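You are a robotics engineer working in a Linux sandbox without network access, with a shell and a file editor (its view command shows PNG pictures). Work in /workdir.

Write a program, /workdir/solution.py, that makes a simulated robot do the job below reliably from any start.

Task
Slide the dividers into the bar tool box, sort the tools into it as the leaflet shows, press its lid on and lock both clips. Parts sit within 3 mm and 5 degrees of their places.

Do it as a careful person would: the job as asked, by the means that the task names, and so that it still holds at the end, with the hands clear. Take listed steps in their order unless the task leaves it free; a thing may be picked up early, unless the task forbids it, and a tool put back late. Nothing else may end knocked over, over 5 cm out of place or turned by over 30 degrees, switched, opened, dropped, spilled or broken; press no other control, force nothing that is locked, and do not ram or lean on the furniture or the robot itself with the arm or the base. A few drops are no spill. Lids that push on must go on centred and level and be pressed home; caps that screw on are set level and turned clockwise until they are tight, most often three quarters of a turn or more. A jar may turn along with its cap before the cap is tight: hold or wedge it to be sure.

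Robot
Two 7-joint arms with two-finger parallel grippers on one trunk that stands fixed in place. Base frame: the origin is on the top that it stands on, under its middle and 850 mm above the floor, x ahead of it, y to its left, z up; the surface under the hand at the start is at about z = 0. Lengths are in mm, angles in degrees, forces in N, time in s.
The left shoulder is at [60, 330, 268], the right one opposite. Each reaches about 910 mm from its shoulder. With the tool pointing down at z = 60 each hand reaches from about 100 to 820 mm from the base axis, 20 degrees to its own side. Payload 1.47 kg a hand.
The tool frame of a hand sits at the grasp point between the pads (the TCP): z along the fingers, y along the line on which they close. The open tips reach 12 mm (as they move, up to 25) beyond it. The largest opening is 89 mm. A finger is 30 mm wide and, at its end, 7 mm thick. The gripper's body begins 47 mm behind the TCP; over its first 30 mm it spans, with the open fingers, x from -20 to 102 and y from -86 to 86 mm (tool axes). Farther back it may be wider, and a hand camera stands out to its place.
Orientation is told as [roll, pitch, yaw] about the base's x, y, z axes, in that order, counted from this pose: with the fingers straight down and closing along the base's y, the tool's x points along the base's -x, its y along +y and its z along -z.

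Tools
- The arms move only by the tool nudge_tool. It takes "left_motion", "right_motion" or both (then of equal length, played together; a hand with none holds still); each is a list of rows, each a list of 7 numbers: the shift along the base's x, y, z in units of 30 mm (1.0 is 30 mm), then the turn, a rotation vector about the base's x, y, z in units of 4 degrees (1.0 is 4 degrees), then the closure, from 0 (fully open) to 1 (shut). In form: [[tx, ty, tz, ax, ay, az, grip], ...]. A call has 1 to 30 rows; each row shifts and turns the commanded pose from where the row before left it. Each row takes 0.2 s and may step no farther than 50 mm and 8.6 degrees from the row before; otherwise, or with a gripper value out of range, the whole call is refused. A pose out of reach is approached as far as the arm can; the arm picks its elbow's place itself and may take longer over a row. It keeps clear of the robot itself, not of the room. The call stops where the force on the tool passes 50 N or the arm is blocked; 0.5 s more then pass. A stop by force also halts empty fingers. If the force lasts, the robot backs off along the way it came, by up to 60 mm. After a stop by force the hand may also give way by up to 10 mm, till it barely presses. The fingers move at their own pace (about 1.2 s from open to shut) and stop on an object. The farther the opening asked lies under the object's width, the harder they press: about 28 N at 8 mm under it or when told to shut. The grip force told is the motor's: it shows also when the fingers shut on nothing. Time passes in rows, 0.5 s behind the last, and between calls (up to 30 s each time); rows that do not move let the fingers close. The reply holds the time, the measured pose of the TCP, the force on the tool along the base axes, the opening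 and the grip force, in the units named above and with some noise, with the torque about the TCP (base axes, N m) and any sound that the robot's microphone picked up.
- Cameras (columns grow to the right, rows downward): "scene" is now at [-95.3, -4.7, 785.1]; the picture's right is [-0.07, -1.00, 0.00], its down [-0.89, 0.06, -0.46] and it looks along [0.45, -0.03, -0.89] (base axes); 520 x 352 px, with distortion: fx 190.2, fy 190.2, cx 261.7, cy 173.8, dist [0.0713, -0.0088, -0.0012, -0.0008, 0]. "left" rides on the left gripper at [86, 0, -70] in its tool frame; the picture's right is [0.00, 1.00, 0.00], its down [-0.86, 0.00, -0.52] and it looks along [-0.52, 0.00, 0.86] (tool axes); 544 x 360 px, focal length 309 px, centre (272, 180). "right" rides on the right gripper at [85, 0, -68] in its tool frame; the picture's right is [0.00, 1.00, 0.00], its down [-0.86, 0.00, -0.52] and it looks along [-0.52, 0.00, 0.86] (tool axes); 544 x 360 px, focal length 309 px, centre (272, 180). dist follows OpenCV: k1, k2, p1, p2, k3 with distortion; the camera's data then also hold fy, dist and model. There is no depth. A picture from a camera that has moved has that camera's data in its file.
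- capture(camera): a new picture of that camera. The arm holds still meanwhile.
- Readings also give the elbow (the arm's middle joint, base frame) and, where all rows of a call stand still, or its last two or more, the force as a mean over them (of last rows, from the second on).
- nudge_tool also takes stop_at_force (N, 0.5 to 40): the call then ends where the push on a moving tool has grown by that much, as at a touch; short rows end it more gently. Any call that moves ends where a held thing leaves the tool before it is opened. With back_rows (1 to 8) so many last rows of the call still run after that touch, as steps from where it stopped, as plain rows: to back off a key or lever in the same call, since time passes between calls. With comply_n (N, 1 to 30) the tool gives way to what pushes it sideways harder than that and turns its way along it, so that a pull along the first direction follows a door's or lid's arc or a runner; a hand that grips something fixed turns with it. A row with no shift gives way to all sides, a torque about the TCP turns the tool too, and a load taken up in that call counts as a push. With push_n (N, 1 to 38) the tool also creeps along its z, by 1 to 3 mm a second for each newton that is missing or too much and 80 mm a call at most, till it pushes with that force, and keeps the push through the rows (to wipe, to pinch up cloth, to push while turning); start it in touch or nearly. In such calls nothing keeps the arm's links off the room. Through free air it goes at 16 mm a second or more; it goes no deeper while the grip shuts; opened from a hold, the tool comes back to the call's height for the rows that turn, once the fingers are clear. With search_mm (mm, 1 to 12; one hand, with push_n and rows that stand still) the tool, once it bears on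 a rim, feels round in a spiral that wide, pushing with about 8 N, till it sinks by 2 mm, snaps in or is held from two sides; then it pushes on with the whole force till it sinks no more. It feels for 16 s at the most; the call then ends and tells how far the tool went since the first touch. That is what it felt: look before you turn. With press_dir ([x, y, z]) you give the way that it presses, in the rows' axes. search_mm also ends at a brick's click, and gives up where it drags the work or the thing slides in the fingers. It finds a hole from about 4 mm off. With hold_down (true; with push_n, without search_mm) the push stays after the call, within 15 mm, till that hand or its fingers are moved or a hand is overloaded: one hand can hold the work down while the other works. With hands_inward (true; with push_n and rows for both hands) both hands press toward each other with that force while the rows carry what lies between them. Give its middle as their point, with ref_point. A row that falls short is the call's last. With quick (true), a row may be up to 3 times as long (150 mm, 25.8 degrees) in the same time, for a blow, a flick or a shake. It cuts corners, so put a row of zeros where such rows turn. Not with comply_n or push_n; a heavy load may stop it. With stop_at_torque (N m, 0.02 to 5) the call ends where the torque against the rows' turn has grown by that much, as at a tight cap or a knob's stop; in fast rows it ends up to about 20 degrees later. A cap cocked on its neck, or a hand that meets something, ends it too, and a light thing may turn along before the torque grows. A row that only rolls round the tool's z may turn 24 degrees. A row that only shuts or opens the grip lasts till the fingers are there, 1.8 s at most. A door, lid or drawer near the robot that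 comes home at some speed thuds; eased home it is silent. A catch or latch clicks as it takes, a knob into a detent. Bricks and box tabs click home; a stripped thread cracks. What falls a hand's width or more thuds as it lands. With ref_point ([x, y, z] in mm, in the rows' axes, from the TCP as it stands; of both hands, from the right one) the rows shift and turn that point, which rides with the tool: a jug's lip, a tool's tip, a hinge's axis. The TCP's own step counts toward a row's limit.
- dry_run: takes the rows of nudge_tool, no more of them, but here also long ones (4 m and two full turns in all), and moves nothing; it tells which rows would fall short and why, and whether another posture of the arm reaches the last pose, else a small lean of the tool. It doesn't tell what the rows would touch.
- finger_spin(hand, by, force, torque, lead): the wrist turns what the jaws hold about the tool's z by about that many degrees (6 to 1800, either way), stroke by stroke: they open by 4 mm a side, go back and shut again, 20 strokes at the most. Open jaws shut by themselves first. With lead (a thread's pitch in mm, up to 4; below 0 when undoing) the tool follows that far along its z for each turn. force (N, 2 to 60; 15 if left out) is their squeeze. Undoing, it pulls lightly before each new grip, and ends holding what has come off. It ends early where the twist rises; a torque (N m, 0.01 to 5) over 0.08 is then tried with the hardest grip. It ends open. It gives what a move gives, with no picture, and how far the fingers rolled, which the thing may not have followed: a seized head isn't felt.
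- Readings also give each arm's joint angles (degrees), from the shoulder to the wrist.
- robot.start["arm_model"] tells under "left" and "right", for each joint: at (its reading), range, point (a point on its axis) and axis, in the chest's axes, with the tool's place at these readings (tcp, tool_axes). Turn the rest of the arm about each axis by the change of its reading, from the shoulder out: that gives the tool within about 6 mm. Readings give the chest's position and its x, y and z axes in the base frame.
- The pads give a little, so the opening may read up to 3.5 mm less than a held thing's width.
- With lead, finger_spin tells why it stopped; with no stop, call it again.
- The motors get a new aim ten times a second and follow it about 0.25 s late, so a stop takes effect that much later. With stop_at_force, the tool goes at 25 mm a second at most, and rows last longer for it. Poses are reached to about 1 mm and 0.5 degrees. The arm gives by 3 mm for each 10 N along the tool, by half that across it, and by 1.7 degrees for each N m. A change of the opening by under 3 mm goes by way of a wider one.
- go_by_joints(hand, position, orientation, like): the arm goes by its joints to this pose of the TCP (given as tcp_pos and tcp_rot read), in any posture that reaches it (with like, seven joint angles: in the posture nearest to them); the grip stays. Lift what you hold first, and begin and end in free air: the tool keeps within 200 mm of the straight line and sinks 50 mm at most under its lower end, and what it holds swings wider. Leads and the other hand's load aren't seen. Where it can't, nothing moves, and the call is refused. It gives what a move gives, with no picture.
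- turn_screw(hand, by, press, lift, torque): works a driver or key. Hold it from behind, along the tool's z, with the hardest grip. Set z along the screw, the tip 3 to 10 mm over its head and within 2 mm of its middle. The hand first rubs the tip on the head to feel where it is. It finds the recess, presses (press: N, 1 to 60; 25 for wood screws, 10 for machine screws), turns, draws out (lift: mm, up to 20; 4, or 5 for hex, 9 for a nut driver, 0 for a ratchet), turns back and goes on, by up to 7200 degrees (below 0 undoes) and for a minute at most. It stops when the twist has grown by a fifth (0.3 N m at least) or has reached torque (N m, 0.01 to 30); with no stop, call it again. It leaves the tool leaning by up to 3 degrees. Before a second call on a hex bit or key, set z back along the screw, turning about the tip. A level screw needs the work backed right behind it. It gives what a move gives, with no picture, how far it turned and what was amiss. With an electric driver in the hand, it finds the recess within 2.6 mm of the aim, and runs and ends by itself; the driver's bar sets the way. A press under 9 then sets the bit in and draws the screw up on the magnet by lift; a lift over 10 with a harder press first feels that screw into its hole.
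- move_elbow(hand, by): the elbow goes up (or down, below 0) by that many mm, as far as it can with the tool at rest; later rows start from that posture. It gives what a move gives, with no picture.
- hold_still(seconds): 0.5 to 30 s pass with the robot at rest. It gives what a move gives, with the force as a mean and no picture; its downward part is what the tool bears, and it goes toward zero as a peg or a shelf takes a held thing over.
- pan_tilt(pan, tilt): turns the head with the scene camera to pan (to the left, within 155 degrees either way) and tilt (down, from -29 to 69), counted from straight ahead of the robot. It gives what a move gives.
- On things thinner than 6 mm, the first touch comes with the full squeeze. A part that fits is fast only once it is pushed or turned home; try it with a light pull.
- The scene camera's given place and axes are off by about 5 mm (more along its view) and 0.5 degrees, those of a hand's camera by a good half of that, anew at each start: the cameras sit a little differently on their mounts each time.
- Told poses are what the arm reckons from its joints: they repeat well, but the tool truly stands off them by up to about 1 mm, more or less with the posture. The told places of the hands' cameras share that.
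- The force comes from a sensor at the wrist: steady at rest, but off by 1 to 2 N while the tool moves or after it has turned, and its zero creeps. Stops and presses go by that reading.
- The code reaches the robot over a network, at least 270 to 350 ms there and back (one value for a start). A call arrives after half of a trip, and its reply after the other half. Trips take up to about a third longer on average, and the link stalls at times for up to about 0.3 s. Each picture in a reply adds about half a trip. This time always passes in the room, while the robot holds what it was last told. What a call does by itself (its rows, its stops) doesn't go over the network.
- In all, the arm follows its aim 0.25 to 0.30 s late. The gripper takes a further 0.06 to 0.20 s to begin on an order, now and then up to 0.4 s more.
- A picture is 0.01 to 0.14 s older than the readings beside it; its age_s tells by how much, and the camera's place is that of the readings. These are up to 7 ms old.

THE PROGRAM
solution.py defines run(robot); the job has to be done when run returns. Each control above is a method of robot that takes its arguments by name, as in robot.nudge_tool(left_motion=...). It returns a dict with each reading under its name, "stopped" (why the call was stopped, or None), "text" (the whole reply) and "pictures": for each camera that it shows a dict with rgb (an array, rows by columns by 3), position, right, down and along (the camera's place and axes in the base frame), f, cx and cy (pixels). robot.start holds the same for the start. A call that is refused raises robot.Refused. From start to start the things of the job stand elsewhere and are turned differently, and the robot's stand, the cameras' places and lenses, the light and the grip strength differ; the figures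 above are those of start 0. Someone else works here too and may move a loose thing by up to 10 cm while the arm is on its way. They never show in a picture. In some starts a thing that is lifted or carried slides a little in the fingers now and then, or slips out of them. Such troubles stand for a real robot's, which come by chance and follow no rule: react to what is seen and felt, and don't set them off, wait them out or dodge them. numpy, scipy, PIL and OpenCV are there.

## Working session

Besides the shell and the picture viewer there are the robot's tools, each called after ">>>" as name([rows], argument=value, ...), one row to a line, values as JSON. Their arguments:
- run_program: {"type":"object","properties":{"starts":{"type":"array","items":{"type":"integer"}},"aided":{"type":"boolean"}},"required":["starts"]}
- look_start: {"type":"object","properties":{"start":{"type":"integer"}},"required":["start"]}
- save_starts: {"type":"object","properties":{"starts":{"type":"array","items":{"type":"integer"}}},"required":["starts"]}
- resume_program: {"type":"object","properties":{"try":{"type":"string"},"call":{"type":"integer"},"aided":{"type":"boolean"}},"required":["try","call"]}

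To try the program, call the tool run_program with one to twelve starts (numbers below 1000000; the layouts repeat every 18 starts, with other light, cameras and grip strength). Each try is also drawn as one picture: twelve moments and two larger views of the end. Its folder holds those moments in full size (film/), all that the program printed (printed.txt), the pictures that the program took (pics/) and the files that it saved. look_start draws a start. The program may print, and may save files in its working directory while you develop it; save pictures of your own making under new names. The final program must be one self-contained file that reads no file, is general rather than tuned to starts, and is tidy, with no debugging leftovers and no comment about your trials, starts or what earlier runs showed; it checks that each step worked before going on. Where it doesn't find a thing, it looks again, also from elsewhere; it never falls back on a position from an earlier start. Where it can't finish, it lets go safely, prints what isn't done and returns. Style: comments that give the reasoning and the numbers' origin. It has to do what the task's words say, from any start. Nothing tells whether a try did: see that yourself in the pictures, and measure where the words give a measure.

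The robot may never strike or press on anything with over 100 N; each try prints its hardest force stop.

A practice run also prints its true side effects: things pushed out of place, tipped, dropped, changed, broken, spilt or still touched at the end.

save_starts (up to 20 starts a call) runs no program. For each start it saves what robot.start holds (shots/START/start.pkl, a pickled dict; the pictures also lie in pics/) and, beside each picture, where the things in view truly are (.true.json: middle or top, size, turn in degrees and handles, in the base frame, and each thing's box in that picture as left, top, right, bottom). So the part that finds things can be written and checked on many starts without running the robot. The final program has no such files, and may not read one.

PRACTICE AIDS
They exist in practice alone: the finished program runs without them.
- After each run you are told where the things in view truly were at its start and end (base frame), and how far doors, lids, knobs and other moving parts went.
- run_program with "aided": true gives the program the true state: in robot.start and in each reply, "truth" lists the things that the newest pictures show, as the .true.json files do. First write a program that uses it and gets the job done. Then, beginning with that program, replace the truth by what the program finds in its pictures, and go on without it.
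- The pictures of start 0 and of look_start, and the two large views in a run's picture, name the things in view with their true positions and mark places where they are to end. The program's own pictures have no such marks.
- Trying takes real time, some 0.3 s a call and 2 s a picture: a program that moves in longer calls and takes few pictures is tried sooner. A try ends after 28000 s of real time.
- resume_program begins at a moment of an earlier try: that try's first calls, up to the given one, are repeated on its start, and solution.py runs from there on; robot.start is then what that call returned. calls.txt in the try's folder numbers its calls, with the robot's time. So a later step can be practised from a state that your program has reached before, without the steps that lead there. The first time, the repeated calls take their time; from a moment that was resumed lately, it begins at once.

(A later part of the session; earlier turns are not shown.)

>>> run_program(starts=[54,55,56,57,58,60,61,65,66,68,70,71], aided=true)

```text
start 54: the program ran to its end; ended at 902 s after 454 calls; force stops 0; side effects: none; picture: runs/040_start54/film.png
truly, at the start (base frame, mm): bar tool box middle [333.0, -66.0, 43.0], turned -90.0 degrees; long divider middle [345.0, 371.0, 34.0], turned 0.0 degrees; cross divider middle [420.0, 331.0, 34.0], turned 0.0 degrees; cross divider middle [270.0, 331.0, 34.0], turned 0.0 degrees; short divider middle [250.0, 291.0, 34.0], turned 0.0 degrees; sticker roll middle [270.0, 237.0, 26.0], turned -90.0 degrees; spare charger middle [511.0, 55.0, 29.0], turned 47.0 degrees; cased whisk middle [564.0, 282.0, 53.0], turned -8.0 degrees; straw bundle middle [336.0, -253.0, 15.0], turned -5.0 degrees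; straw bundle middle [319.0, -290.0, 15.0], turned -5.0 degrees; small measuring cup middle [87.0, 31.0, 24.0], turned -180.0 degrees; small measuring cup middle [301.0, 447.0, 24.0], turned 71.0 degrees; small measuring cup middle [461.0, 136.0, 30.0], turned -79.0 degrees; tool box lid middle [314.0, -410.0, 24.0], turned -5.0 degrees; right lid clip middle [333.0, -204.0, 58.0], turned to 149.5 degrees (shut 0.0, open 150.0); left lid clip middle [333.0, 73.0, 58.0], turned to 149.5 degrees (shut 0.0, open 150.0)
truly, at the end (base frame, mm): bar tool box middle [334.0, -66.0, 43.0], turned -90.0 degrees; long divider middle [375.0, -64.0, 32.0], turned -90.0 degrees; cross divider middle [309.0, -25.0, 32.0], turned 0.0 degrees; cross divider middle [309.0, -105.0, 32.0], turned 0.0 degrees; short divider middle [309.0, 16.0, 32.0], turned 90.0 degrees; sticker roll middle [277.0, 16.0, 24.0], turned -164.0 degrees; spare charger middle [343.0, 16.0, 33.0], turned 90.0 degrees; cased whisk middle [309.0, -146.0, 31.0], turned -90.0 degrees; straw bundle middle [394.0, -66.0, 13.0], turned 90.0 degrees; straw bundle middle [414.0, -66.0, 13.0], turned 90.0 degrees; small measuring cup middle [309.0, -66.0, 56.0], turned -126.0 degrees; small measuring cup middle [309.0, -65.0, 28.0], turned -55.0 degrees; small measuring cup middle [309.0, -66.0, 42.0], turned -42.0 degrees; tool box lid middle [334.0, -66.0, 97.0], turned 90.0 degrees; water pitcher lid middle [616.0, 488.0, 288.0], turned -111.0 degrees; right tool tray middle [317.0, -374.0, 5.0], turned -95.0 degrees
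truly, parts that move: right lid clip turns from 0 (shut) to 150 (open) degrees: 149.5 at the start, -0 to 150 on the way, -0 at the end; left lid clip turns from 0 (shut) to 150 (open) degrees: 149.5 at the start, -0 to 150 on the way, -0 at the end; middle bench drawer slides from 0 (shut) to 340 (open) mm: 0 at the start, 0 to 0 on the way, 0 at the end

start 55: the program ran to its end; ended at 987 s after 477 calls; force stops 0; side effects: none; picture: runs/040_start55/film.png
truly, at the start (base frame, mm): bar tool box middle [243.0, -99.0, 43.0], turned -4.0 degrees; long divider middle [345.0, 371.0, 34.0], turned 0.0 degrees; cross divider middle [420.0, 331.0, 34.0], turned 0.0 degrees; cross divider middle [270.0, 331.0, 34.0], turned 0.0 degrees; short divider middle [250.0, 291.0, 34.0], turned 0.0 degrees; sticker roll middle [116.0, 70.0, 20.0], turned 76.0 degrees; spare charger middle [267.0, 152.0, 35.0], turned -72.0 degrees; cased whisk middle [279.0, 489.0, 53.0], turned 59.0 degrees; straw bundle middle [433.0, -101.0, 9.0], turned -93.0 degrees; straw bundle middle [368.0, -292.0, 15.0], turned -4.0 degrees; small measuring cup middle [99.0, 206.0, 24.0], turned -113.0 degrees; small measuring cup middle [386.0, 55.0, 24.0], turned -8.0 degrees; small measuring cup middle [424.0, 237.0, 30.0], turned -102.0 degrees; tool box lid middle [365.0, -412.0, 24.0], turned -4.0 degrees; right lid clip middle [381.0, -109.0, 58.0], turned to 149.6 degrees (shut 0.0, open 150.0); water pitcher lid middle [616.0, 488.0, 288.0], turned -111.0 degrees
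truly, at the end (base frame, mm): bar tool box middle [262.0, -82.0, 43.0], turned -5.0 degrees; long divider middle [264.0, -40.0, 32.0], turned -5.0 degrees; cross divider middle [219.0, -103.0, 32.0], turned -94.0 degrees; cross divider middle [300.0, -110.0, 32.0], turned -94.0 degrees; short divider middle [178.0, -100.0, 32.0], turned -5.0 degrees; sticker roll middle [175.0, -133.0, 24.0], turned 86.0 degrees; spare charger middle [181.0, -66.0, 33.0], turned -5.0 degrees; cased whisk middle [341.0, -113.0, 31.0], turned -5.0 degrees; straw bundle middle [266.0, -21.0, 13.0], turned -5.0 degrees; straw bundle middle [268.0, -2.0, 13.0], turned -5.0 degrees; small measuring cup middle [259.0, -106.0, 56.0], turned -47.0 degrees; small measuring cup middle [258.0, -106.0, 42.0], turned -105.0 degrees; small measuring cup middle [259.0, -106.0, 28.0], turned -112.0 degrees; tool box lid middle [262.0, -82.0, 97.0], turned -5.0 degrees; water pitcher lid middle [616.0, 488.0, 288.0], turned -111.0 degrees
truly, parts that move: right lid clip turns from 0 (shut) to 150 (open) degrees: 149.6 at the start, -0 to 150 on the way, -0 at the end; left lid clip turns from 0 (shut) to 150 (open) degrees: 149.6 at the start, -0 to 150 on the way, -0 at the end; middle bench drawer slides from 0 (shut) to 340 (open) mm: 0 at the start, 0 to 0 on the way, 0 at the end

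start 56: the program ran to its end; ended at 1211 s after 573 calls; force stops 0; side effects: none; picture: runs/040_start56/film.png
truly, at the start (base frame, mm): bar tool box middle [310.0, -167.0, 43.0], turned -84.0 degrees; long divider middle [357.0, 286.0, 34.0], turned 1.0 degrees; cross divider middle [432.0, 247.0, 34.0], turned 1.0 degrees; cross divider middle [282.0, 245.0, 34.0], turned 1.0 degrees; short divider middle [262.0, 205.0, 34.0], turned 1.0 degrees; sticker roll middle [146.0, 170.0, 20.0], turned -56.0 degrees; spare charger middle [101.0, -58.0, 29.0], turned -84.0 degrees; cased whisk middle [377.0, 183.0, 59.0], turned 7.0 degrees; straw bundle middle [326.0, -348.0, 15.0], turned -1.0 degrees; straw bundle middle [312.0, -385.0, 15.0], turned -1.0 degrees; small measuring cup middle [273.0, 53.0, 30.0], turned 41.0 degrees; small measuring cup middle [477.0, 52.0, 30.0], turned -110.0 degrees; small measuring cup middle [507.0, -116.0, 24.0], turned 1.0 degrees; tool box lid middle [316.0, -505.0, 24.0], turned -1.0 degrees; right lid clip middle [325.0, -304.0, 58.0], turned to 149.5 degrees (shut 0.0, open 150.0); right tool tray middle [317.0, -469.0, 5.0], turned -91.0 degrees
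truly, at the end (base frame, mm): bar tool box middle [315.0, -166.0, 43.0], turned -86.0 degrees; long divider middle [357.0, -162.0, 32.0], turned -86.0 degrees; cross divider middle [288.0, -127.0, 32.0], turned 5.0 degrees; cross divider middle [293.0, -208.0, 32.0], turned 5.0 degrees; short divider middle [285.0, -87.0, 32.0], turned -85.0 degrees; sticker roll middle [253.0, -90.0, 24.0], turned -103.0 degrees; spare charger middle [317.0, -86.0, 33.0], turned -86.0 degrees; cased whisk middle [295.0, -247.0, 31.0], turned -86.0 degrees; straw bundle middle [374.0, -162.0, 13.0], turned 94.0 degrees; straw bundle middle [395.0, -161.0, 13.0], turned 94.0 degrees; small measuring cup middle [290.0, -168.0, 56.0], turned -135.0 degrees; small measuring cup middle [290.0, -169.0, 28.0], turned -161.0 degrees; small measuring cup middle [290.0, -168.0, 42.0], turned -120.0 degrees; tool box lid middle [315.0, -166.0, 97.0], turned 94.0 degrees; right lid clip middle [325.0, -295.0, 85.0], turned to -0.0 degrees (shut 0.0, open 150.0); right tool tray middle [317.0, -469.0, 5.0], turned -91.0 degrees
truly, parts that move: right lid clip turns from 0 (shut) to 150 (open) degrees: 149.5 at the start, -0 to 150 on the way, -0 at the end; left lid clip turns from 0 (shut) to 150 (open) degrees: 149.5 at the start, -0 to 150 on the way, -0 at the end; middle bench drawer slides from 0 (shut) to 340 (open) mm: 0 at the start, 0 to 0 on the way, 0 at the end

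start 57: the program ran to its end; ended at 989 s after 488 calls; force stops 0; side effects: none; picture: runs/040_start57/film.png
truly, at the start (base frame, mm): bar tool box middle [310.0, -175.0, 43.0], turned -176.0 degrees; long divider middle [345.0, 271.0, 34.0], turned 0.0 degrees; cross divider middle [420.0, 231.0, 34.0], turned 0.0 degrees; cross divider middle [270.0, 231.0, 34.0], turned 0.0 degrees; short divider middle [250.0, 191.0, 34.0], turned 0.0 degrees; sticker roll middle [270.0, 137.0, 26.0], turned -90.0 degrees; spare charger middle [232.0, 364.0, 29.0], turned -30.0 degrees; cased whisk middle [437.0, 137.0, 59.0], turned 158.0 degrees; straw bundle middle [342.0, -348.0, 15.0], turned -11.0 degrees; straw bundle middle [321.0, -383.0, 15.0], turned -11.0 degrees; small measuring cup middle [223.0, 47.0, 30.0], turned -72.0 degrees; small measuring cup middle [371.0, -4.0, 24.0], turned -60.0 degrees; small measuring cup middle [466.0, 35.0, 30.0], turned 135.0 degrees; tool box lid middle [305.0, -502.0, 24.0], turned -11.0 degrees; left lid clip middle [448.0, -164.0, 58.0], turned to 149.6 degrees (shut 0.0, open 150.0); left tool tray middle [345.0, 155.0, 10.0], turned -90.0 degrees
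truly, at the end (base frame, mm): bar tool box middle [315.0, -171.0, 43.0], turned -174.0 degrees; long divider middle [320.0, -212.0, 32.0], turned 6.0 degrees; cross divider middle [353.0, -141.0, 32.0], turned -84.0 degrees; cross divider middle [273.0, -151.0, 32.0], turned -84.0 degrees; short divider middle [393.0, -137.0, 32.0], turned 6.0 degrees; sticker roll middle [388.0, -106.0, 24.0], turned -87.0 degrees; spare charger middle [397.0, -169.0, 33.0], turned -174.0 degrees; cased whisk middle [230.0, -154.0, 31.0], turned 6.0 degrees; straw bundle middle [319.0, -229.0, 13.0], turned 6.0 degrees; straw bundle middle [321.0, -250.0, 13.0], turned 6.0 degrees; small measuring cup middle [312.0, -145.0, 56.0], turned -13.0 degrees; small measuring cup middle [312.0, -145.0, 42.0], turned -145.0 degrees; small measuring cup middle [312.0, -146.0, 28.0], turned 177.0 degrees; tool box lid middle [315.0, -171.0, 97.0], turned 6.0 degrees; right tool tray middle [311.0, -467.0, 5.0], turned -101.0 degrees; water pitcher lid middle [616.0, 388.0, 288.0], turned -111.0 degrees
truly, parts that move: left lid clip turns from 0 (shut) to 150 (open) degrees: 149.6 at the start, -0 to 150 on the way, -0 at the end; right lid clip turns from 0 (shut) to 150 (open) degrees: 149.6 at the start, -0 to 150 on the way, -0 at the end; middle bench drawer slides from 0 (shut) to 340 (open) mm: 0 at the start, 0 to 0 on the way, 0 at the end; left bench drawer slides from 0 (shut) to 340 (open) mm: 0 at the start, 0 to 0 on the way, 0 at the end

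start 58: the program ran to its end; ended at 1195 s after 571 calls; force stops 0; side effects: none; picture: runs/040_start58/film.png
truly, at the start (base frame, mm): bar tool box middle [317.0, -15.0, 43.0], turned 91.0 degrees; long divider middle [345.0, 421.0, 34.0], turned 0.0 degrees; cross divider middle [420.0, 381.0, 34.0], turned 0.0 degrees; cross divider middle [270.0, 381.0, 34.0], turned 0.0 degrees; short divider middle [250.0, 341.0, 34.0], turned 0.0 degrees; sticker roll middle [368.0, 536.0, 20.0], turned -54.0 degrees; spare charger middle [451.0, 216.0, 35.0], turned -39.0 degrees; cased whisk middle [262.0, 536.0, 53.0], turned -115.0 degrees; straw bundle middle [310.0, -202.0, 15.0], turned 0.0 degrees; straw bundle middle [296.0, -240.0, 15.0], turned 0.0 degrees; small measuring cup middle [233.0, 256.0, 30.0], turned 5.0 degrees; small measuring cup middle [70.0, 82.0, 24.0], turned -75.0 degrees; small measuring cup middle [485.0, 74.0, 24.0], turned 111.0 degrees; tool box lid middle [301.0, -360.0, 24.0], turned 0.0 degrees; left lid clip middle [318.0, -154.0, 58.0], turned to 149.6 degrees (shut 0.0, open 150.0); right lid clip middle [315.0, 123.0, 58.0], turned to 149.6 degrees (shut 0.0, open 150.0)
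truly, at the end (base frame, mm): bar tool box middle [325.0, -14.0, 43.0], turned 91.0 degrees; long divider middle [284.0, -16.0, 32.0], turned -89.0 degrees; cross divider middle [351.0, -55.0, 32.0], turned 1.0 degrees; cross divider middle [350.0, 26.0, 32.0], turned -179.0 degrees; short divider middle [351.0, -95.0, 32.0], turned -89.0 degrees; sticker roll middle [385.0, -95.0, 24.0], turned 143.0 degrees; spare charger middle [319.0, -96.0, 33.0], turned -89.0 degrees; cased whisk middle [349.0, 65.0, 31.0], turned -89.0 degrees; straw bundle middle [268.0, -15.0, 13.0], turned 91.0 degrees; straw bundle middle [245.0, -16.0, 13.0], turned 91.0 degrees; small measuring cup middle [350.0, -14.0, 42.0], turned 94.0 degrees; small measuring cup middle [349.0, -14.0, 56.0], turned -38.0 degrees; small measuring cup middle [350.0, -13.0, 28.0], turned 21.0 degrees; tool box lid middle [325.0, -15.0, 97.0], turned 90.0 degrees; water pitcher lid middle [616.0, 538.0, 288.0], turned -111.0 degrees
truly, parts that move: left lid clip turns from 0 (shut) to 150 (open) degrees: 149.6 at the start, -0 to 150 on the way, -0 at the end; right lid clip turns from 0 (shut) to 150 (open) degrees: 149.6 at the start, -0 to 150 on the way, -0 at the end; middle bench drawer slides from 0 (shut) to 340 (open) mm: 0 at the start, 0 to 0 on the way, 0 at the end

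start 60: the program ran to its end; ended at 890 s after 442 calls; force stops 0; side effects: none; picture: runs/040_start60/film.png
truly, at the start (base frame, mm): bar tool box middle [356.0, -80.0, 43.0], turned -15.0 degrees; long divider middle [345.0, 371.0, 34.0], turned 0.0 degrees; cross divider middle [420.0, 331.0, 34.0], turned 0.0 degrees; cross divider middle [270.0, 331.0, 34.0], turned 0.0 degrees; short divider middle [250.0, 291.0, 34.0], turned 0.0 degrees; sticker roll middle [350.0, 276.0, 26.0], turned -2.0 degrees; spare charger middle [316.0, 89.0, 29.0], turned 60.0 degrees; cased whisk middle [568.0, 266.0, 53.0], turned 127.0 degrees; straw bundle middle [350.0, -247.0, 15.0], turned -1.0 degrees; straw bundle middle [335.0, -285.0, 15.0], turned -1.0 degrees; small measuring cup middle [220.0, 96.0, 24.0], turned 177.0 degrees; small measuring cup middle [125.0, 123.0, 24.0], turned 35.0 degrees; small measuring cup middle [470.0, 147.0, 30.0], turned -166.0 degrees; tool box lid middle [339.0, -405.0, 24.0], turned -1.0 degrees; left tool tray middle [345.0, 255.0, 10.0], turned -90.0 degrees; right lid clip middle [490.0, -116.0, 58.0], turned to 149.6 degrees (shut 0.0, open 150.0)
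truly, at the end (base frame, mm): bar tool box middle [356.0, -83.0, 43.0], turned -14.0 degrees; long divider middle [365.0, -42.0, 32.0], turned -14.0 degrees; cross divider middle [310.0, -98.0, 32.0], turned -104.0 degrees; cross divider middle [389.0, -116.0, 32.0], turned -104.0 degrees; short divider middle [270.0, -88.0, 32.0], turned -15.0 degrees; sticker roll middle [264.0, -119.0, 24.0], turned -16.0 degrees; spare charger middle [279.0, -55.0, 33.0], turned -14.0 degrees; cased whisk middle [427.0, -128.0, 31.0], turned 165.0 degrees; straw bundle middle [371.0, -26.0, 13.0], turned -14.0 degrees; straw bundle middle [374.0, -6.0, 13.0], turned -14.0 degrees; small measuring cup middle [349.0, -107.0, 42.0], turned 18.0 degrees; small measuring cup middle [349.0, -107.0, 56.0], turned 75.0 degrees; small measuring cup middle [349.0, -107.0, 28.0], turned 18.0 degrees; tool box lid middle [356.0, -83.0, 97.0], turned -14.0 degrees; water pitcher lid middle [616.0, 488.0, 288.0], turned -111.0 degrees
truly, parts that move: right lid clip turns from 0 (shut) to 150 (open) degrees: 149.6 at the start, -0 to 150 on the way, -0 at the end; left lid clip turns from 0 (shut) to 150 (open) degrees: 149.6 at the start, -0 to 150 on the way, -0 at the end; middle bench drawer slides from 0 (shut) to 340 (open) mm: 0 at the start, 0 to 0 on the way, 0 at the end

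start 61: the program ran to its end; ended at 1079 s after 529 calls; force stops 0; side effects: none; picture: runs/040_start61/film.png
truly, at the start (base frame, mm): bar tool box middle [259.0, -118.0, 43.0], turned 179.0 degrees; long divider middle [345.0, 371.0, 34.0], turned 0.0 degrees; cross divider middle [420.0, 331.0, 34.0], turned 0.0 degrees; cross divider middle [270.0, 331.0, 34.0], turned 0.0 degrees; short divider middle [250.0, 291.0, 34.0], turned 0.0 degrees; sticker roll middle [352.0, 467.0, 20.0], turned -120.0 degrees; spare charger middle [541.0, 241.0, 29.0], turned 157.0 degrees; cased whisk middle [388.0, 184.0, 59.0], turned 93.0 degrees; straw bundle middle [358.0, -257.0, 15.0], turned 1.0 degrees; straw bundle middle [345.0, -295.0, 15.0], turned 1.0 degrees; small measuring cup middle [98.0, 150.0, 24.0], turned 124.0 degrees; small measuring cup middle [288.0, 50.0, 24.0], turned 112.0 degrees; small measuring cup middle [485.0, -78.0, 24.0], turned 94.0 degrees; tool box lid middle [353.0, -415.0, 24.0], turned 1.0 degrees; left lid clip middle [398.0, -120.0, 58.0], turned to 149.6 degrees (shut 0.0, open 150.0); left tool tray middle [345.0, 255.0, 10.0], turned -90.0 degrees
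truly, at the end (base frame, mm): bar tool box middle [267.0, -113.0, 43.0], turned 179.0 degrees; long divider middle [268.0, -155.0, 32.0], turned -1.0 degrees; cross divider middle [308.0, -89.0, 32.0], turned -90.0 degrees; cross divider middle [227.0, -89.0, 32.0], turned -90.0 degrees; short divider middle [348.0, -90.0, 32.0], turned 179.0 degrees; sticker roll middle [350.0, -57.0, 24.0], turned 77.0 degrees; spare charger middle [348.0, -123.0, 33.0], turned 180.0 degrees; cased whisk middle [188.0, -88.0, 31.0], turned -178.0 degrees; straw bundle middle [267.0, -172.0, 13.0], turned -1.0 degrees; straw bundle middle [263.0, -192.0, 13.0], turned 179.0 degrees; small measuring cup middle [268.0, -90.0, 56.0], turned 178.0 degrees; small measuring cup middle [267.0, -89.0, 28.0], turned 120.0 degrees; small measuring cup middle [267.0, -90.0, 42.0], turned 53.0 degrees; tool box lid middle [267.0, -113.0, 97.0], turned -1.0 degrees; water pitcher lid middle [616.0, 488.0, 288.0], turned -111.0 degrees
truly, parts that move: left lid clip turns from 0 (shut) to 150 (open) degrees: 149.6 at the start, -0 to 150 on the way, -0 at the end; right lid clip turns from 0 (shut) to 150 (open) degrees: 149.6 at the start, -0 to 150 on the way, -0 at the end; middle bench drawer slides from 0 (shut) to 340 (open) mm: 0 at the start, 0 to 0 on the way, 0 at the end

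start 65: the program ran to its end; ended at 1048 s after 485 calls; force stops 0; side effects: none; picture: runs/040_start65/film.png
truly, at the start (base frame, mm): bar tool box middle [217.0, -91.0, 43.0], turned -96.0 degrees; long divider middle [307.0, 336.0, 34.0], turned 1.0 degrees; cross divider middle [383.0, 298.0, 34.0], turned 1.0 degrees; cross divider middle [233.0, 294.0, 34.0], turned 1.0 degrees; short divider middle [214.0, 254.0, 34.0], turned 1.0 degrees; sticker roll middle [110.0, 206.0, 20.0], turned 0.0 degrees; spare charger middle [388.0, 136.0, 35.0], turned 149.0 degrees; cased whisk middle [400.0, -48.0, 53.0], turned -71.0 degrees; straw bundle middle [285.0, -302.0, 15.0], turned 2.0 degrees; straw bundle middle [272.0, -340.0, 15.0], turned 2.0 degrees; small measuring cup middle [228.0, 114.0, 30.0], turned 14.0 degrees; small measuring cup middle [434.0, 245.0, 30.0], turned 74.0 degrees; small measuring cup middle [313.0, 124.0, 30.0], turned -128.0 degrees; tool box lid middle [282.0, -460.0, 24.0], turned 2.0 degrees; tool box leaflet middle [591.0, -80.0, 133.0], turned -93.0 degrees; right lid clip middle [203.0, -229.0, 58.0], turned to 149.6 degrees (shut 0.0, open 150.0)
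truly, at the end (base frame, mm): bar tool box middle [218.0, -88.0, 43.0], turned -96.0 degrees; long divider middle [259.0, -92.0, 32.0], turned -96.0 degrees; cross divider middle [198.0, -45.0, 32.0], turned -6.0 degrees; cross divider middle [189.0, -125.0, 32.0], turned -6.0 degrees; short divider middle [202.0, -5.0, 32.0], turned -96.0 degrees; sticker roll middle [169.0, -2.0, 24.0], turned -6.0 degrees; spare charger middle [235.0, -9.0, 33.0], turned 84.0 degrees; cased whisk middle [185.0, -165.0, 31.0], turned 85.0 degrees; straw bundle middle [277.0, -93.0, 13.0], turned 84.0 degrees; straw bundle middle [297.0, -96.0, 13.0], turned 84.0 degrees; small measuring cup middle [193.0, -85.0, 28.0], turned 43.0 degrees; small measuring cup middle [193.0, -86.0, 42.0], turned 85.0 degrees; small measuring cup middle [193.0, -86.0, 56.0], turned 82.0 degrees; tool box lid middle [218.0, -88.0, 97.0], turned 84.0 degrees; water pitcher lid middle [566.0, 438.0, 288.0], turned -111.0 degrees; right tool tray middle [280.0, -424.0, 5.0], turned -88.0 degrees
truly, parts that move: right lid clip turns from 0 (shut) to 150 (open) degrees: 149.6 at the start, -0 to 150 on the way, -0 at the end; left lid clip turns from 0 (shut) to 150 (open) degrees: 149.6 at the start, -0 to 150 on the way, -0 at the end; left bench drawer slides from 0 (shut) to 340 (open) mm: 0 at the start, 0 to 0 on the way, 0 at the end

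start 66: the program ran to its end; ended at 553 s after 272 calls; force stops 0; side effects: none; picture: runs/040_start66/film.png
truly, at the start (base frame, mm): bar tool box middle [394.0, -154.0, 43.0], turned -80.0 degrees; long divider middle [345.0, 271.0, 34.0], turned 0.0 degrees; cross divider middle [420.0, 231.0, 34.0], turned 0.0 degrees; cross divider middle [270.0, 231.0, 34.0], turned 0.0 degrees; short divider middle [250.0, 191.0, 34.0], turned 0.0 degrees; sticker roll middle [317.0, 65.0, 26.0], turned -56.0 degrees; spare charger middle [40.0, 131.0, 29.0], turned 57.0 degrees; cased whisk middle [425.0, 169.0, 59.0], turned -155.0 degrees; straw bundle middle [338.0, -352.0, 15.0], turned -3.0 degrees; straw bundle middle [322.0, -389.0, 15.0], turned -3.0 degrees; small measuring cup middle [153.0, -69.0, 24.0], turned 131.0 degrees; small measuring cup middle [224.0, 64.0, 30.0], turned 79.0 degrees; small measuring cup middle [574.0, 205.0, 24.0], turned 114.0 degrees; tool box lid middle [323.0, -509.0, 24.0], turned -3.0 degrees; right lid clip middle [418.0, -291.0, 58.0], turned to 149.6 degrees (shut 0.0, open 150.0); left lid clip middle [370.0, -18.0, 58.0], turned to 149.6 degrees (shut 0.0, open 150.0)
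truly, at the end (base frame, mm): bar tool box middle [391.0, -143.0, 43.0], turned -81.0 degrees; long divider middle [432.0, -136.0, 32.0], turned 99.0 degrees; cross divider middle [360.0, -107.0, 32.0], turned 9.0 degrees; cross divider middle [372.0, -186.0, 32.0], turned 9.0 degrees; short divider middle [353.0, -67.0, 32.0], turned 99.0 degrees; sticker roll middle [316.0, 70.0, 26.0], turned -56.0 degrees; spare charger middle [154.0, 434.0, 12.0], turned 135.0 degrees; cased whisk middle [425.0, 173.0, 59.0], turned -156.0 degrees; straw bundle middle [338.0, -352.0, 15.0], turned -3.0 degrees; straw bundle middle [322.0, -389.0, 15.0], turned -3.0 degrees; small measuring cup middle [153.0, -69.0, 24.0], turned 131.0 degrees; small measuring cup middle [223.0, 70.0, 30.0], turned 79.0 degrees; small measuring cup middle [574.0, 205.0, 24.0], turned 114.0 degrees; tool box lid middle [323.0, -509.0, 24.0], turned -3.0 degrees; right tool tray middle [325.0, -473.0, 5.0], turned -93.0 degrees; water pitcher lid middle [616.0, 388.0, 288.0], turned -111.0 degrees
truly, parts that move: right lid clip turns from 0 (shut) to 150 (open) degrees: 149.6 at the start, 149.6 to 149.7 on the way, 149.7 at the end; left lid clip turns from 0 (shut) to 150 (open) degrees: 149.6 at the start, 149.6 to 149.7 on the way, 149.7 at the end; middle bench drawer slides from 0 (shut) to 340 (open) mm: 0 at the start, 0 to 0 on the way, 0 at the end; left bench drawer slides from 0 (shut) to 340 (open) mm: 0 at the start, 0 to 0 on the way, 0 at the end

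start 68: the program ran to its end; ended at 1341 s after 632 calls; force stops 0; side effects: none; picture: runs/040_start68/film.png
truly, at the start (base frame, mm): bar tool box middle [203.0, -126.0, 43.0], turned -177.0 degrees; long divider middle [295.0, 321.0, 34.0], turned 0.0 degrees; cross divider middle [370.0, 281.0, 34.0], turned 0.0 degrees; cross divider middle [220.0, 281.0, 34.0], turned 0.0 degrees; short divider middle [200.0, 241.0, 34.0], turned 0.0 degrees; sticker roll middle [193.0, 158.0, 26.0], turned 34.0 degrees; spare charger middle [392.0, -69.0, 29.0], turned -75.0 degrees; cased whisk middle [28.0, 203.0, 53.0], turned 99.0 degrees; straw bundle middle [293.0, -274.0, 15.0], turned -2.0 degrees; straw bundle middle [278.0, -311.0, 15.0], turned -2.0 degrees; small measuring cup middle [235.0, 390.0, 24.0], turned -37.0 degrees; small measuring cup middle [182.0, 25.0, 24.0], turned -92.0 degrees; small measuring cup middle [427.0, 215.0, 30.0], turned 139.0 degrees; tool box lid middle [279.0, -431.0, 24.0], turned -2.0 degrees; left tool tray middle [295.0, 205.0, 10.0], turned -90.0 degrees; tool box leaflet middle [596.0, -122.0, 133.0], turned -90.0 degrees
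truly, at the end (base frame, mm): bar tool box middle [237.0, -115.0, 43.0], turned 162.0 degrees; long divider middle [226.0, -155.0, 32.0], turned -18.0 degrees; cross divider middle [284.0, -103.0, 32.0], turned -107.0 degrees; cross divider middle [207.0, -79.0, 32.0], turned 73.0 degrees; short divider middle [323.0, -116.0, 32.0], turned 162.0 degrees; sticker roll middle [332.0, -85.0, 24.0], turned -76.0 degrees; spare charger middle [312.0, -147.0, 33.0], turned 162.0 degrees; cased whisk middle [168.0, -66.0, 31.0], turned 162.0 degrees; straw bundle middle [220.0, -171.0, 13.0], turned -18.0 degrees; straw bundle middle [214.0, -191.0, 13.0], turned 162.0 degrees; small measuring cup middle [246.0, -89.0, 56.0], turned -50.0 degrees; small measuring cup middle [246.0, -89.0, 42.0], turned -19.0 degrees; small measuring cup middle [246.0, -89.0, 28.0], turned 135.0 degrees; tool box lid middle [237.0, -115.0, 97.0], turned -18.0 degrees; water pitcher lid middle [566.0, 438.0, 288.0], turned -111.0 degrees; right tool tray middle [280.0, -395.0, 5.0], turned -92.0 degrees
truly, parts that move: left lid clip turns from 0 (shut) to 150 (open) degrees: 149.6 at the start, -0 to 150 on the way, -0 at the end; pocket scale tare key slides from 0 (shut) to 2 (open) mm: -0 at the start, -0 to -0 on the way, -0 at the end; right lid clip turns from 0 (shut) to 150 (open) degrees: 149.6 at the start, -0 to 150 on the way, -0 at the end; left bench drawer slides from 0 (shut) to 340 (open) mm: 0 at the start, 0 to 0 on the way, 0 at the end

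start 70: the program ran to its end; ended at 1007 s after 493 calls; force stops 0; side effects: none; picture: runs/040_start70/film.png
truly, at the start (base frame, mm): bar tool box middle [232.0, -72.0, 43.0], turned 6.0 degrees; long divider middle [345.0, 371.0, 34.0], turned 0.0 degrees; cross divider middle [420.0, 331.0, 34.0], turned 0.0 degrees; cross divider middle [270.0, 331.0, 34.0], turned 0.0 degrees; short divider middle [250.0, 291.0, 34.0], turned 0.0 degrees; sticker roll middle [290.0, 246.0, 26.0], turned -91.0 degrees; spare charger middle [376.0, 201.0, 35.0], turned 84.0 degrees; cased whisk middle [424.0, 267.0, 59.0], turned 2.0 degrees; straw bundle middle [353.0, -253.0, 15.0], turned 0.0 degrees; straw bundle middle [339.0, -291.0, 15.0], turned 0.0 degrees; small measuring cup middle [325.0, 485.0, 24.0], turned 142.0 degrees; small measuring cup middle [460.0, 166.0, 30.0], turned 140.0 degrees; small measuring cup middle [58.0, 88.0, 24.0], turned -112.0 degrees; tool box lid middle [345.0, -411.0, 24.0], turned 0.0 degrees; right lid clip middle [370.0, -58.0, 58.0], turned to 149.6 degrees (shut 0.0, open 150.0); water pitcher lid middle [616.0, 488.0, 288.0], turned -111.0 degrees
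truly, at the end (base frame, mm): bar tool box middle [262.0, -77.0, 43.0], turned -14.0 degrees; long divider middle [272.0, -37.0, 32.0], turned -14.0 degrees; cross divider middle [217.0, -92.0, 32.0], turned -104.0 degrees; cross divider middle [295.0, -112.0, 32.0], turned -104.0 degrees; short divider middle [177.0, -82.0, 32.0], turned -14.0 degrees; sticker roll middle [169.0, -113.0, 24.0], turned -89.0 degrees; spare charger middle [185.0, -49.0, 33.0], turned 166.0 degrees; cased whisk middle [335.0, -121.0, 31.0], turned -14.0 degrees; straw bundle middle [278.0, -20.0, 13.0], turned -14.0 degrees; straw bundle middle [281.0, 0.0, 13.0], turned -14.0 degrees; small measuring cup middle [256.0, -101.0, 56.0], turned 74.0 degrees; small measuring cup middle [255.0, -101.0, 28.0], turned 163.0 degrees; small measuring cup middle [255.0, -102.0, 42.0], turned -163.0 degrees; tool box lid middle [262.0, -77.0, 97.0], turned -15.0 degrees; water pitcher lid middle [616.0, 488.0, 288.0], turned -111.0 degrees
truly, parts that move: right lid clip turns from 0 (shut) to 150 (open) degrees: 149.6 at the start, -0 to 150 on the way, -0 at the end; left lid clip turns from 0 (shut) to 150 (open) degrees: 149.6 at the start, -0 to 150 on the way, -0 at the end; middle bench drawer slides from 0 (shut) to 340 (open) mm: 0 at the start, 0 to 0 on the way, 0 at the end

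start 71: the program ran to its end; ended at 951 s after 477 calls; force stops 0; side effects: none; picture: runs/040_start71/film.png
truly, at the start (base frame, mm): bar tool box middle [346.0, -156.0, 43.0], turned -93.0 degrees; long divider middle [345.0, 271.0, 34.0], turned 0.0 degrees; cross divider middle [420.0, 231.0, 34.0], turned 0.0 degrees; cross divider middle [270.0, 231.0, 34.0], turned 0.0 degrees; short divider middle [250.0, 191.0, 34.0], turned 0.0 degrees; sticker roll middle [104.0, -8.0, 20.0], turned 156.0 degrees; spare charger middle [69.0, 135.0, 29.0], turned 76.0 degrees; cased whisk middle [398.0, 52.0, 59.0], turned 96.0 degrees; straw bundle middle [363.0, -350.0, 15.0], turned -1.0 degrees; straw bundle middle [491.0, -163.0, 9.0], turned -95.0 degrees; small measuring cup middle [188.0, -232.0, 24.0], turned -21.0 degrees; small measuring cup middle [334.0, 353.0, 24.0], turned 159.0 degrees; small measuring cup middle [295.0, 71.0, 30.0], turned 176.0 degrees; tool box lid middle [352.0, -508.0, 24.0], turned -1.0 degrees; right lid clip middle [339.0, -294.0, 58.0], turned to 149.5 degrees (shut 0.0, open 150.0); left lid clip middle [353.0, -17.0, 58.0], turned to 149.5 degrees (shut 0.0, open 150.0)
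truly, at the end (base frame, mm): bar tool box middle [346.0, -151.0, 43.0], turned -94.0 degrees; long divider middle [387.0, -153.0, 32.0], turned 86.0 degrees; cross divider middle [323.0, -108.0, 32.0], turned -4.0 degrees; cross divider middle [318.0, -189.0, 32.0], turned -4.0 degrees; short divider middle [327.0, -69.0, 32.0], turned -95.0 degrees; sticker roll middle [293.0, -66.0, 24.0], turned 138.0 degrees; spare charger middle [362.0, -70.0, 33.0], turned 85.0 degrees; cased whisk middle [315.0, -231.0, 31.0], turned 85.0 degrees; straw bundle middle [404.0, -154.0, 13.0], turned 85.0 degrees; straw bundle middle [424.0, -158.0, 13.0], turned -95.0 degrees; small measuring cup middle [320.0, -149.0, 56.0], turned 64.0 degrees; small measuring cup middle [320.0, -150.0, 42.0], turned 82.0 degrees; small measuring cup middle [320.0, -149.0, 28.0], turned 136.0 degrees; tool box lid middle [346.0, -151.0, 97.0], turned 86.0 degrees; right lid clip middle [336.0, -280.0, 85.0], turned to -0.0 degrees (shut 0.0, open 150.0); water pitcher lid middle [616.0, 388.0, 288.0], turned -111.0 degrees
truly, parts that move: right lid clip turns from 0 (shut) to 150 (open) degrees: 149.5 at the start, -0 to 149.9 on the way, -0 at the end; left lid clip turns from 0 (shut) to 150 (open) degrees: 149.5 at the start, -0 to 150 on the way, -0 at the end
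```

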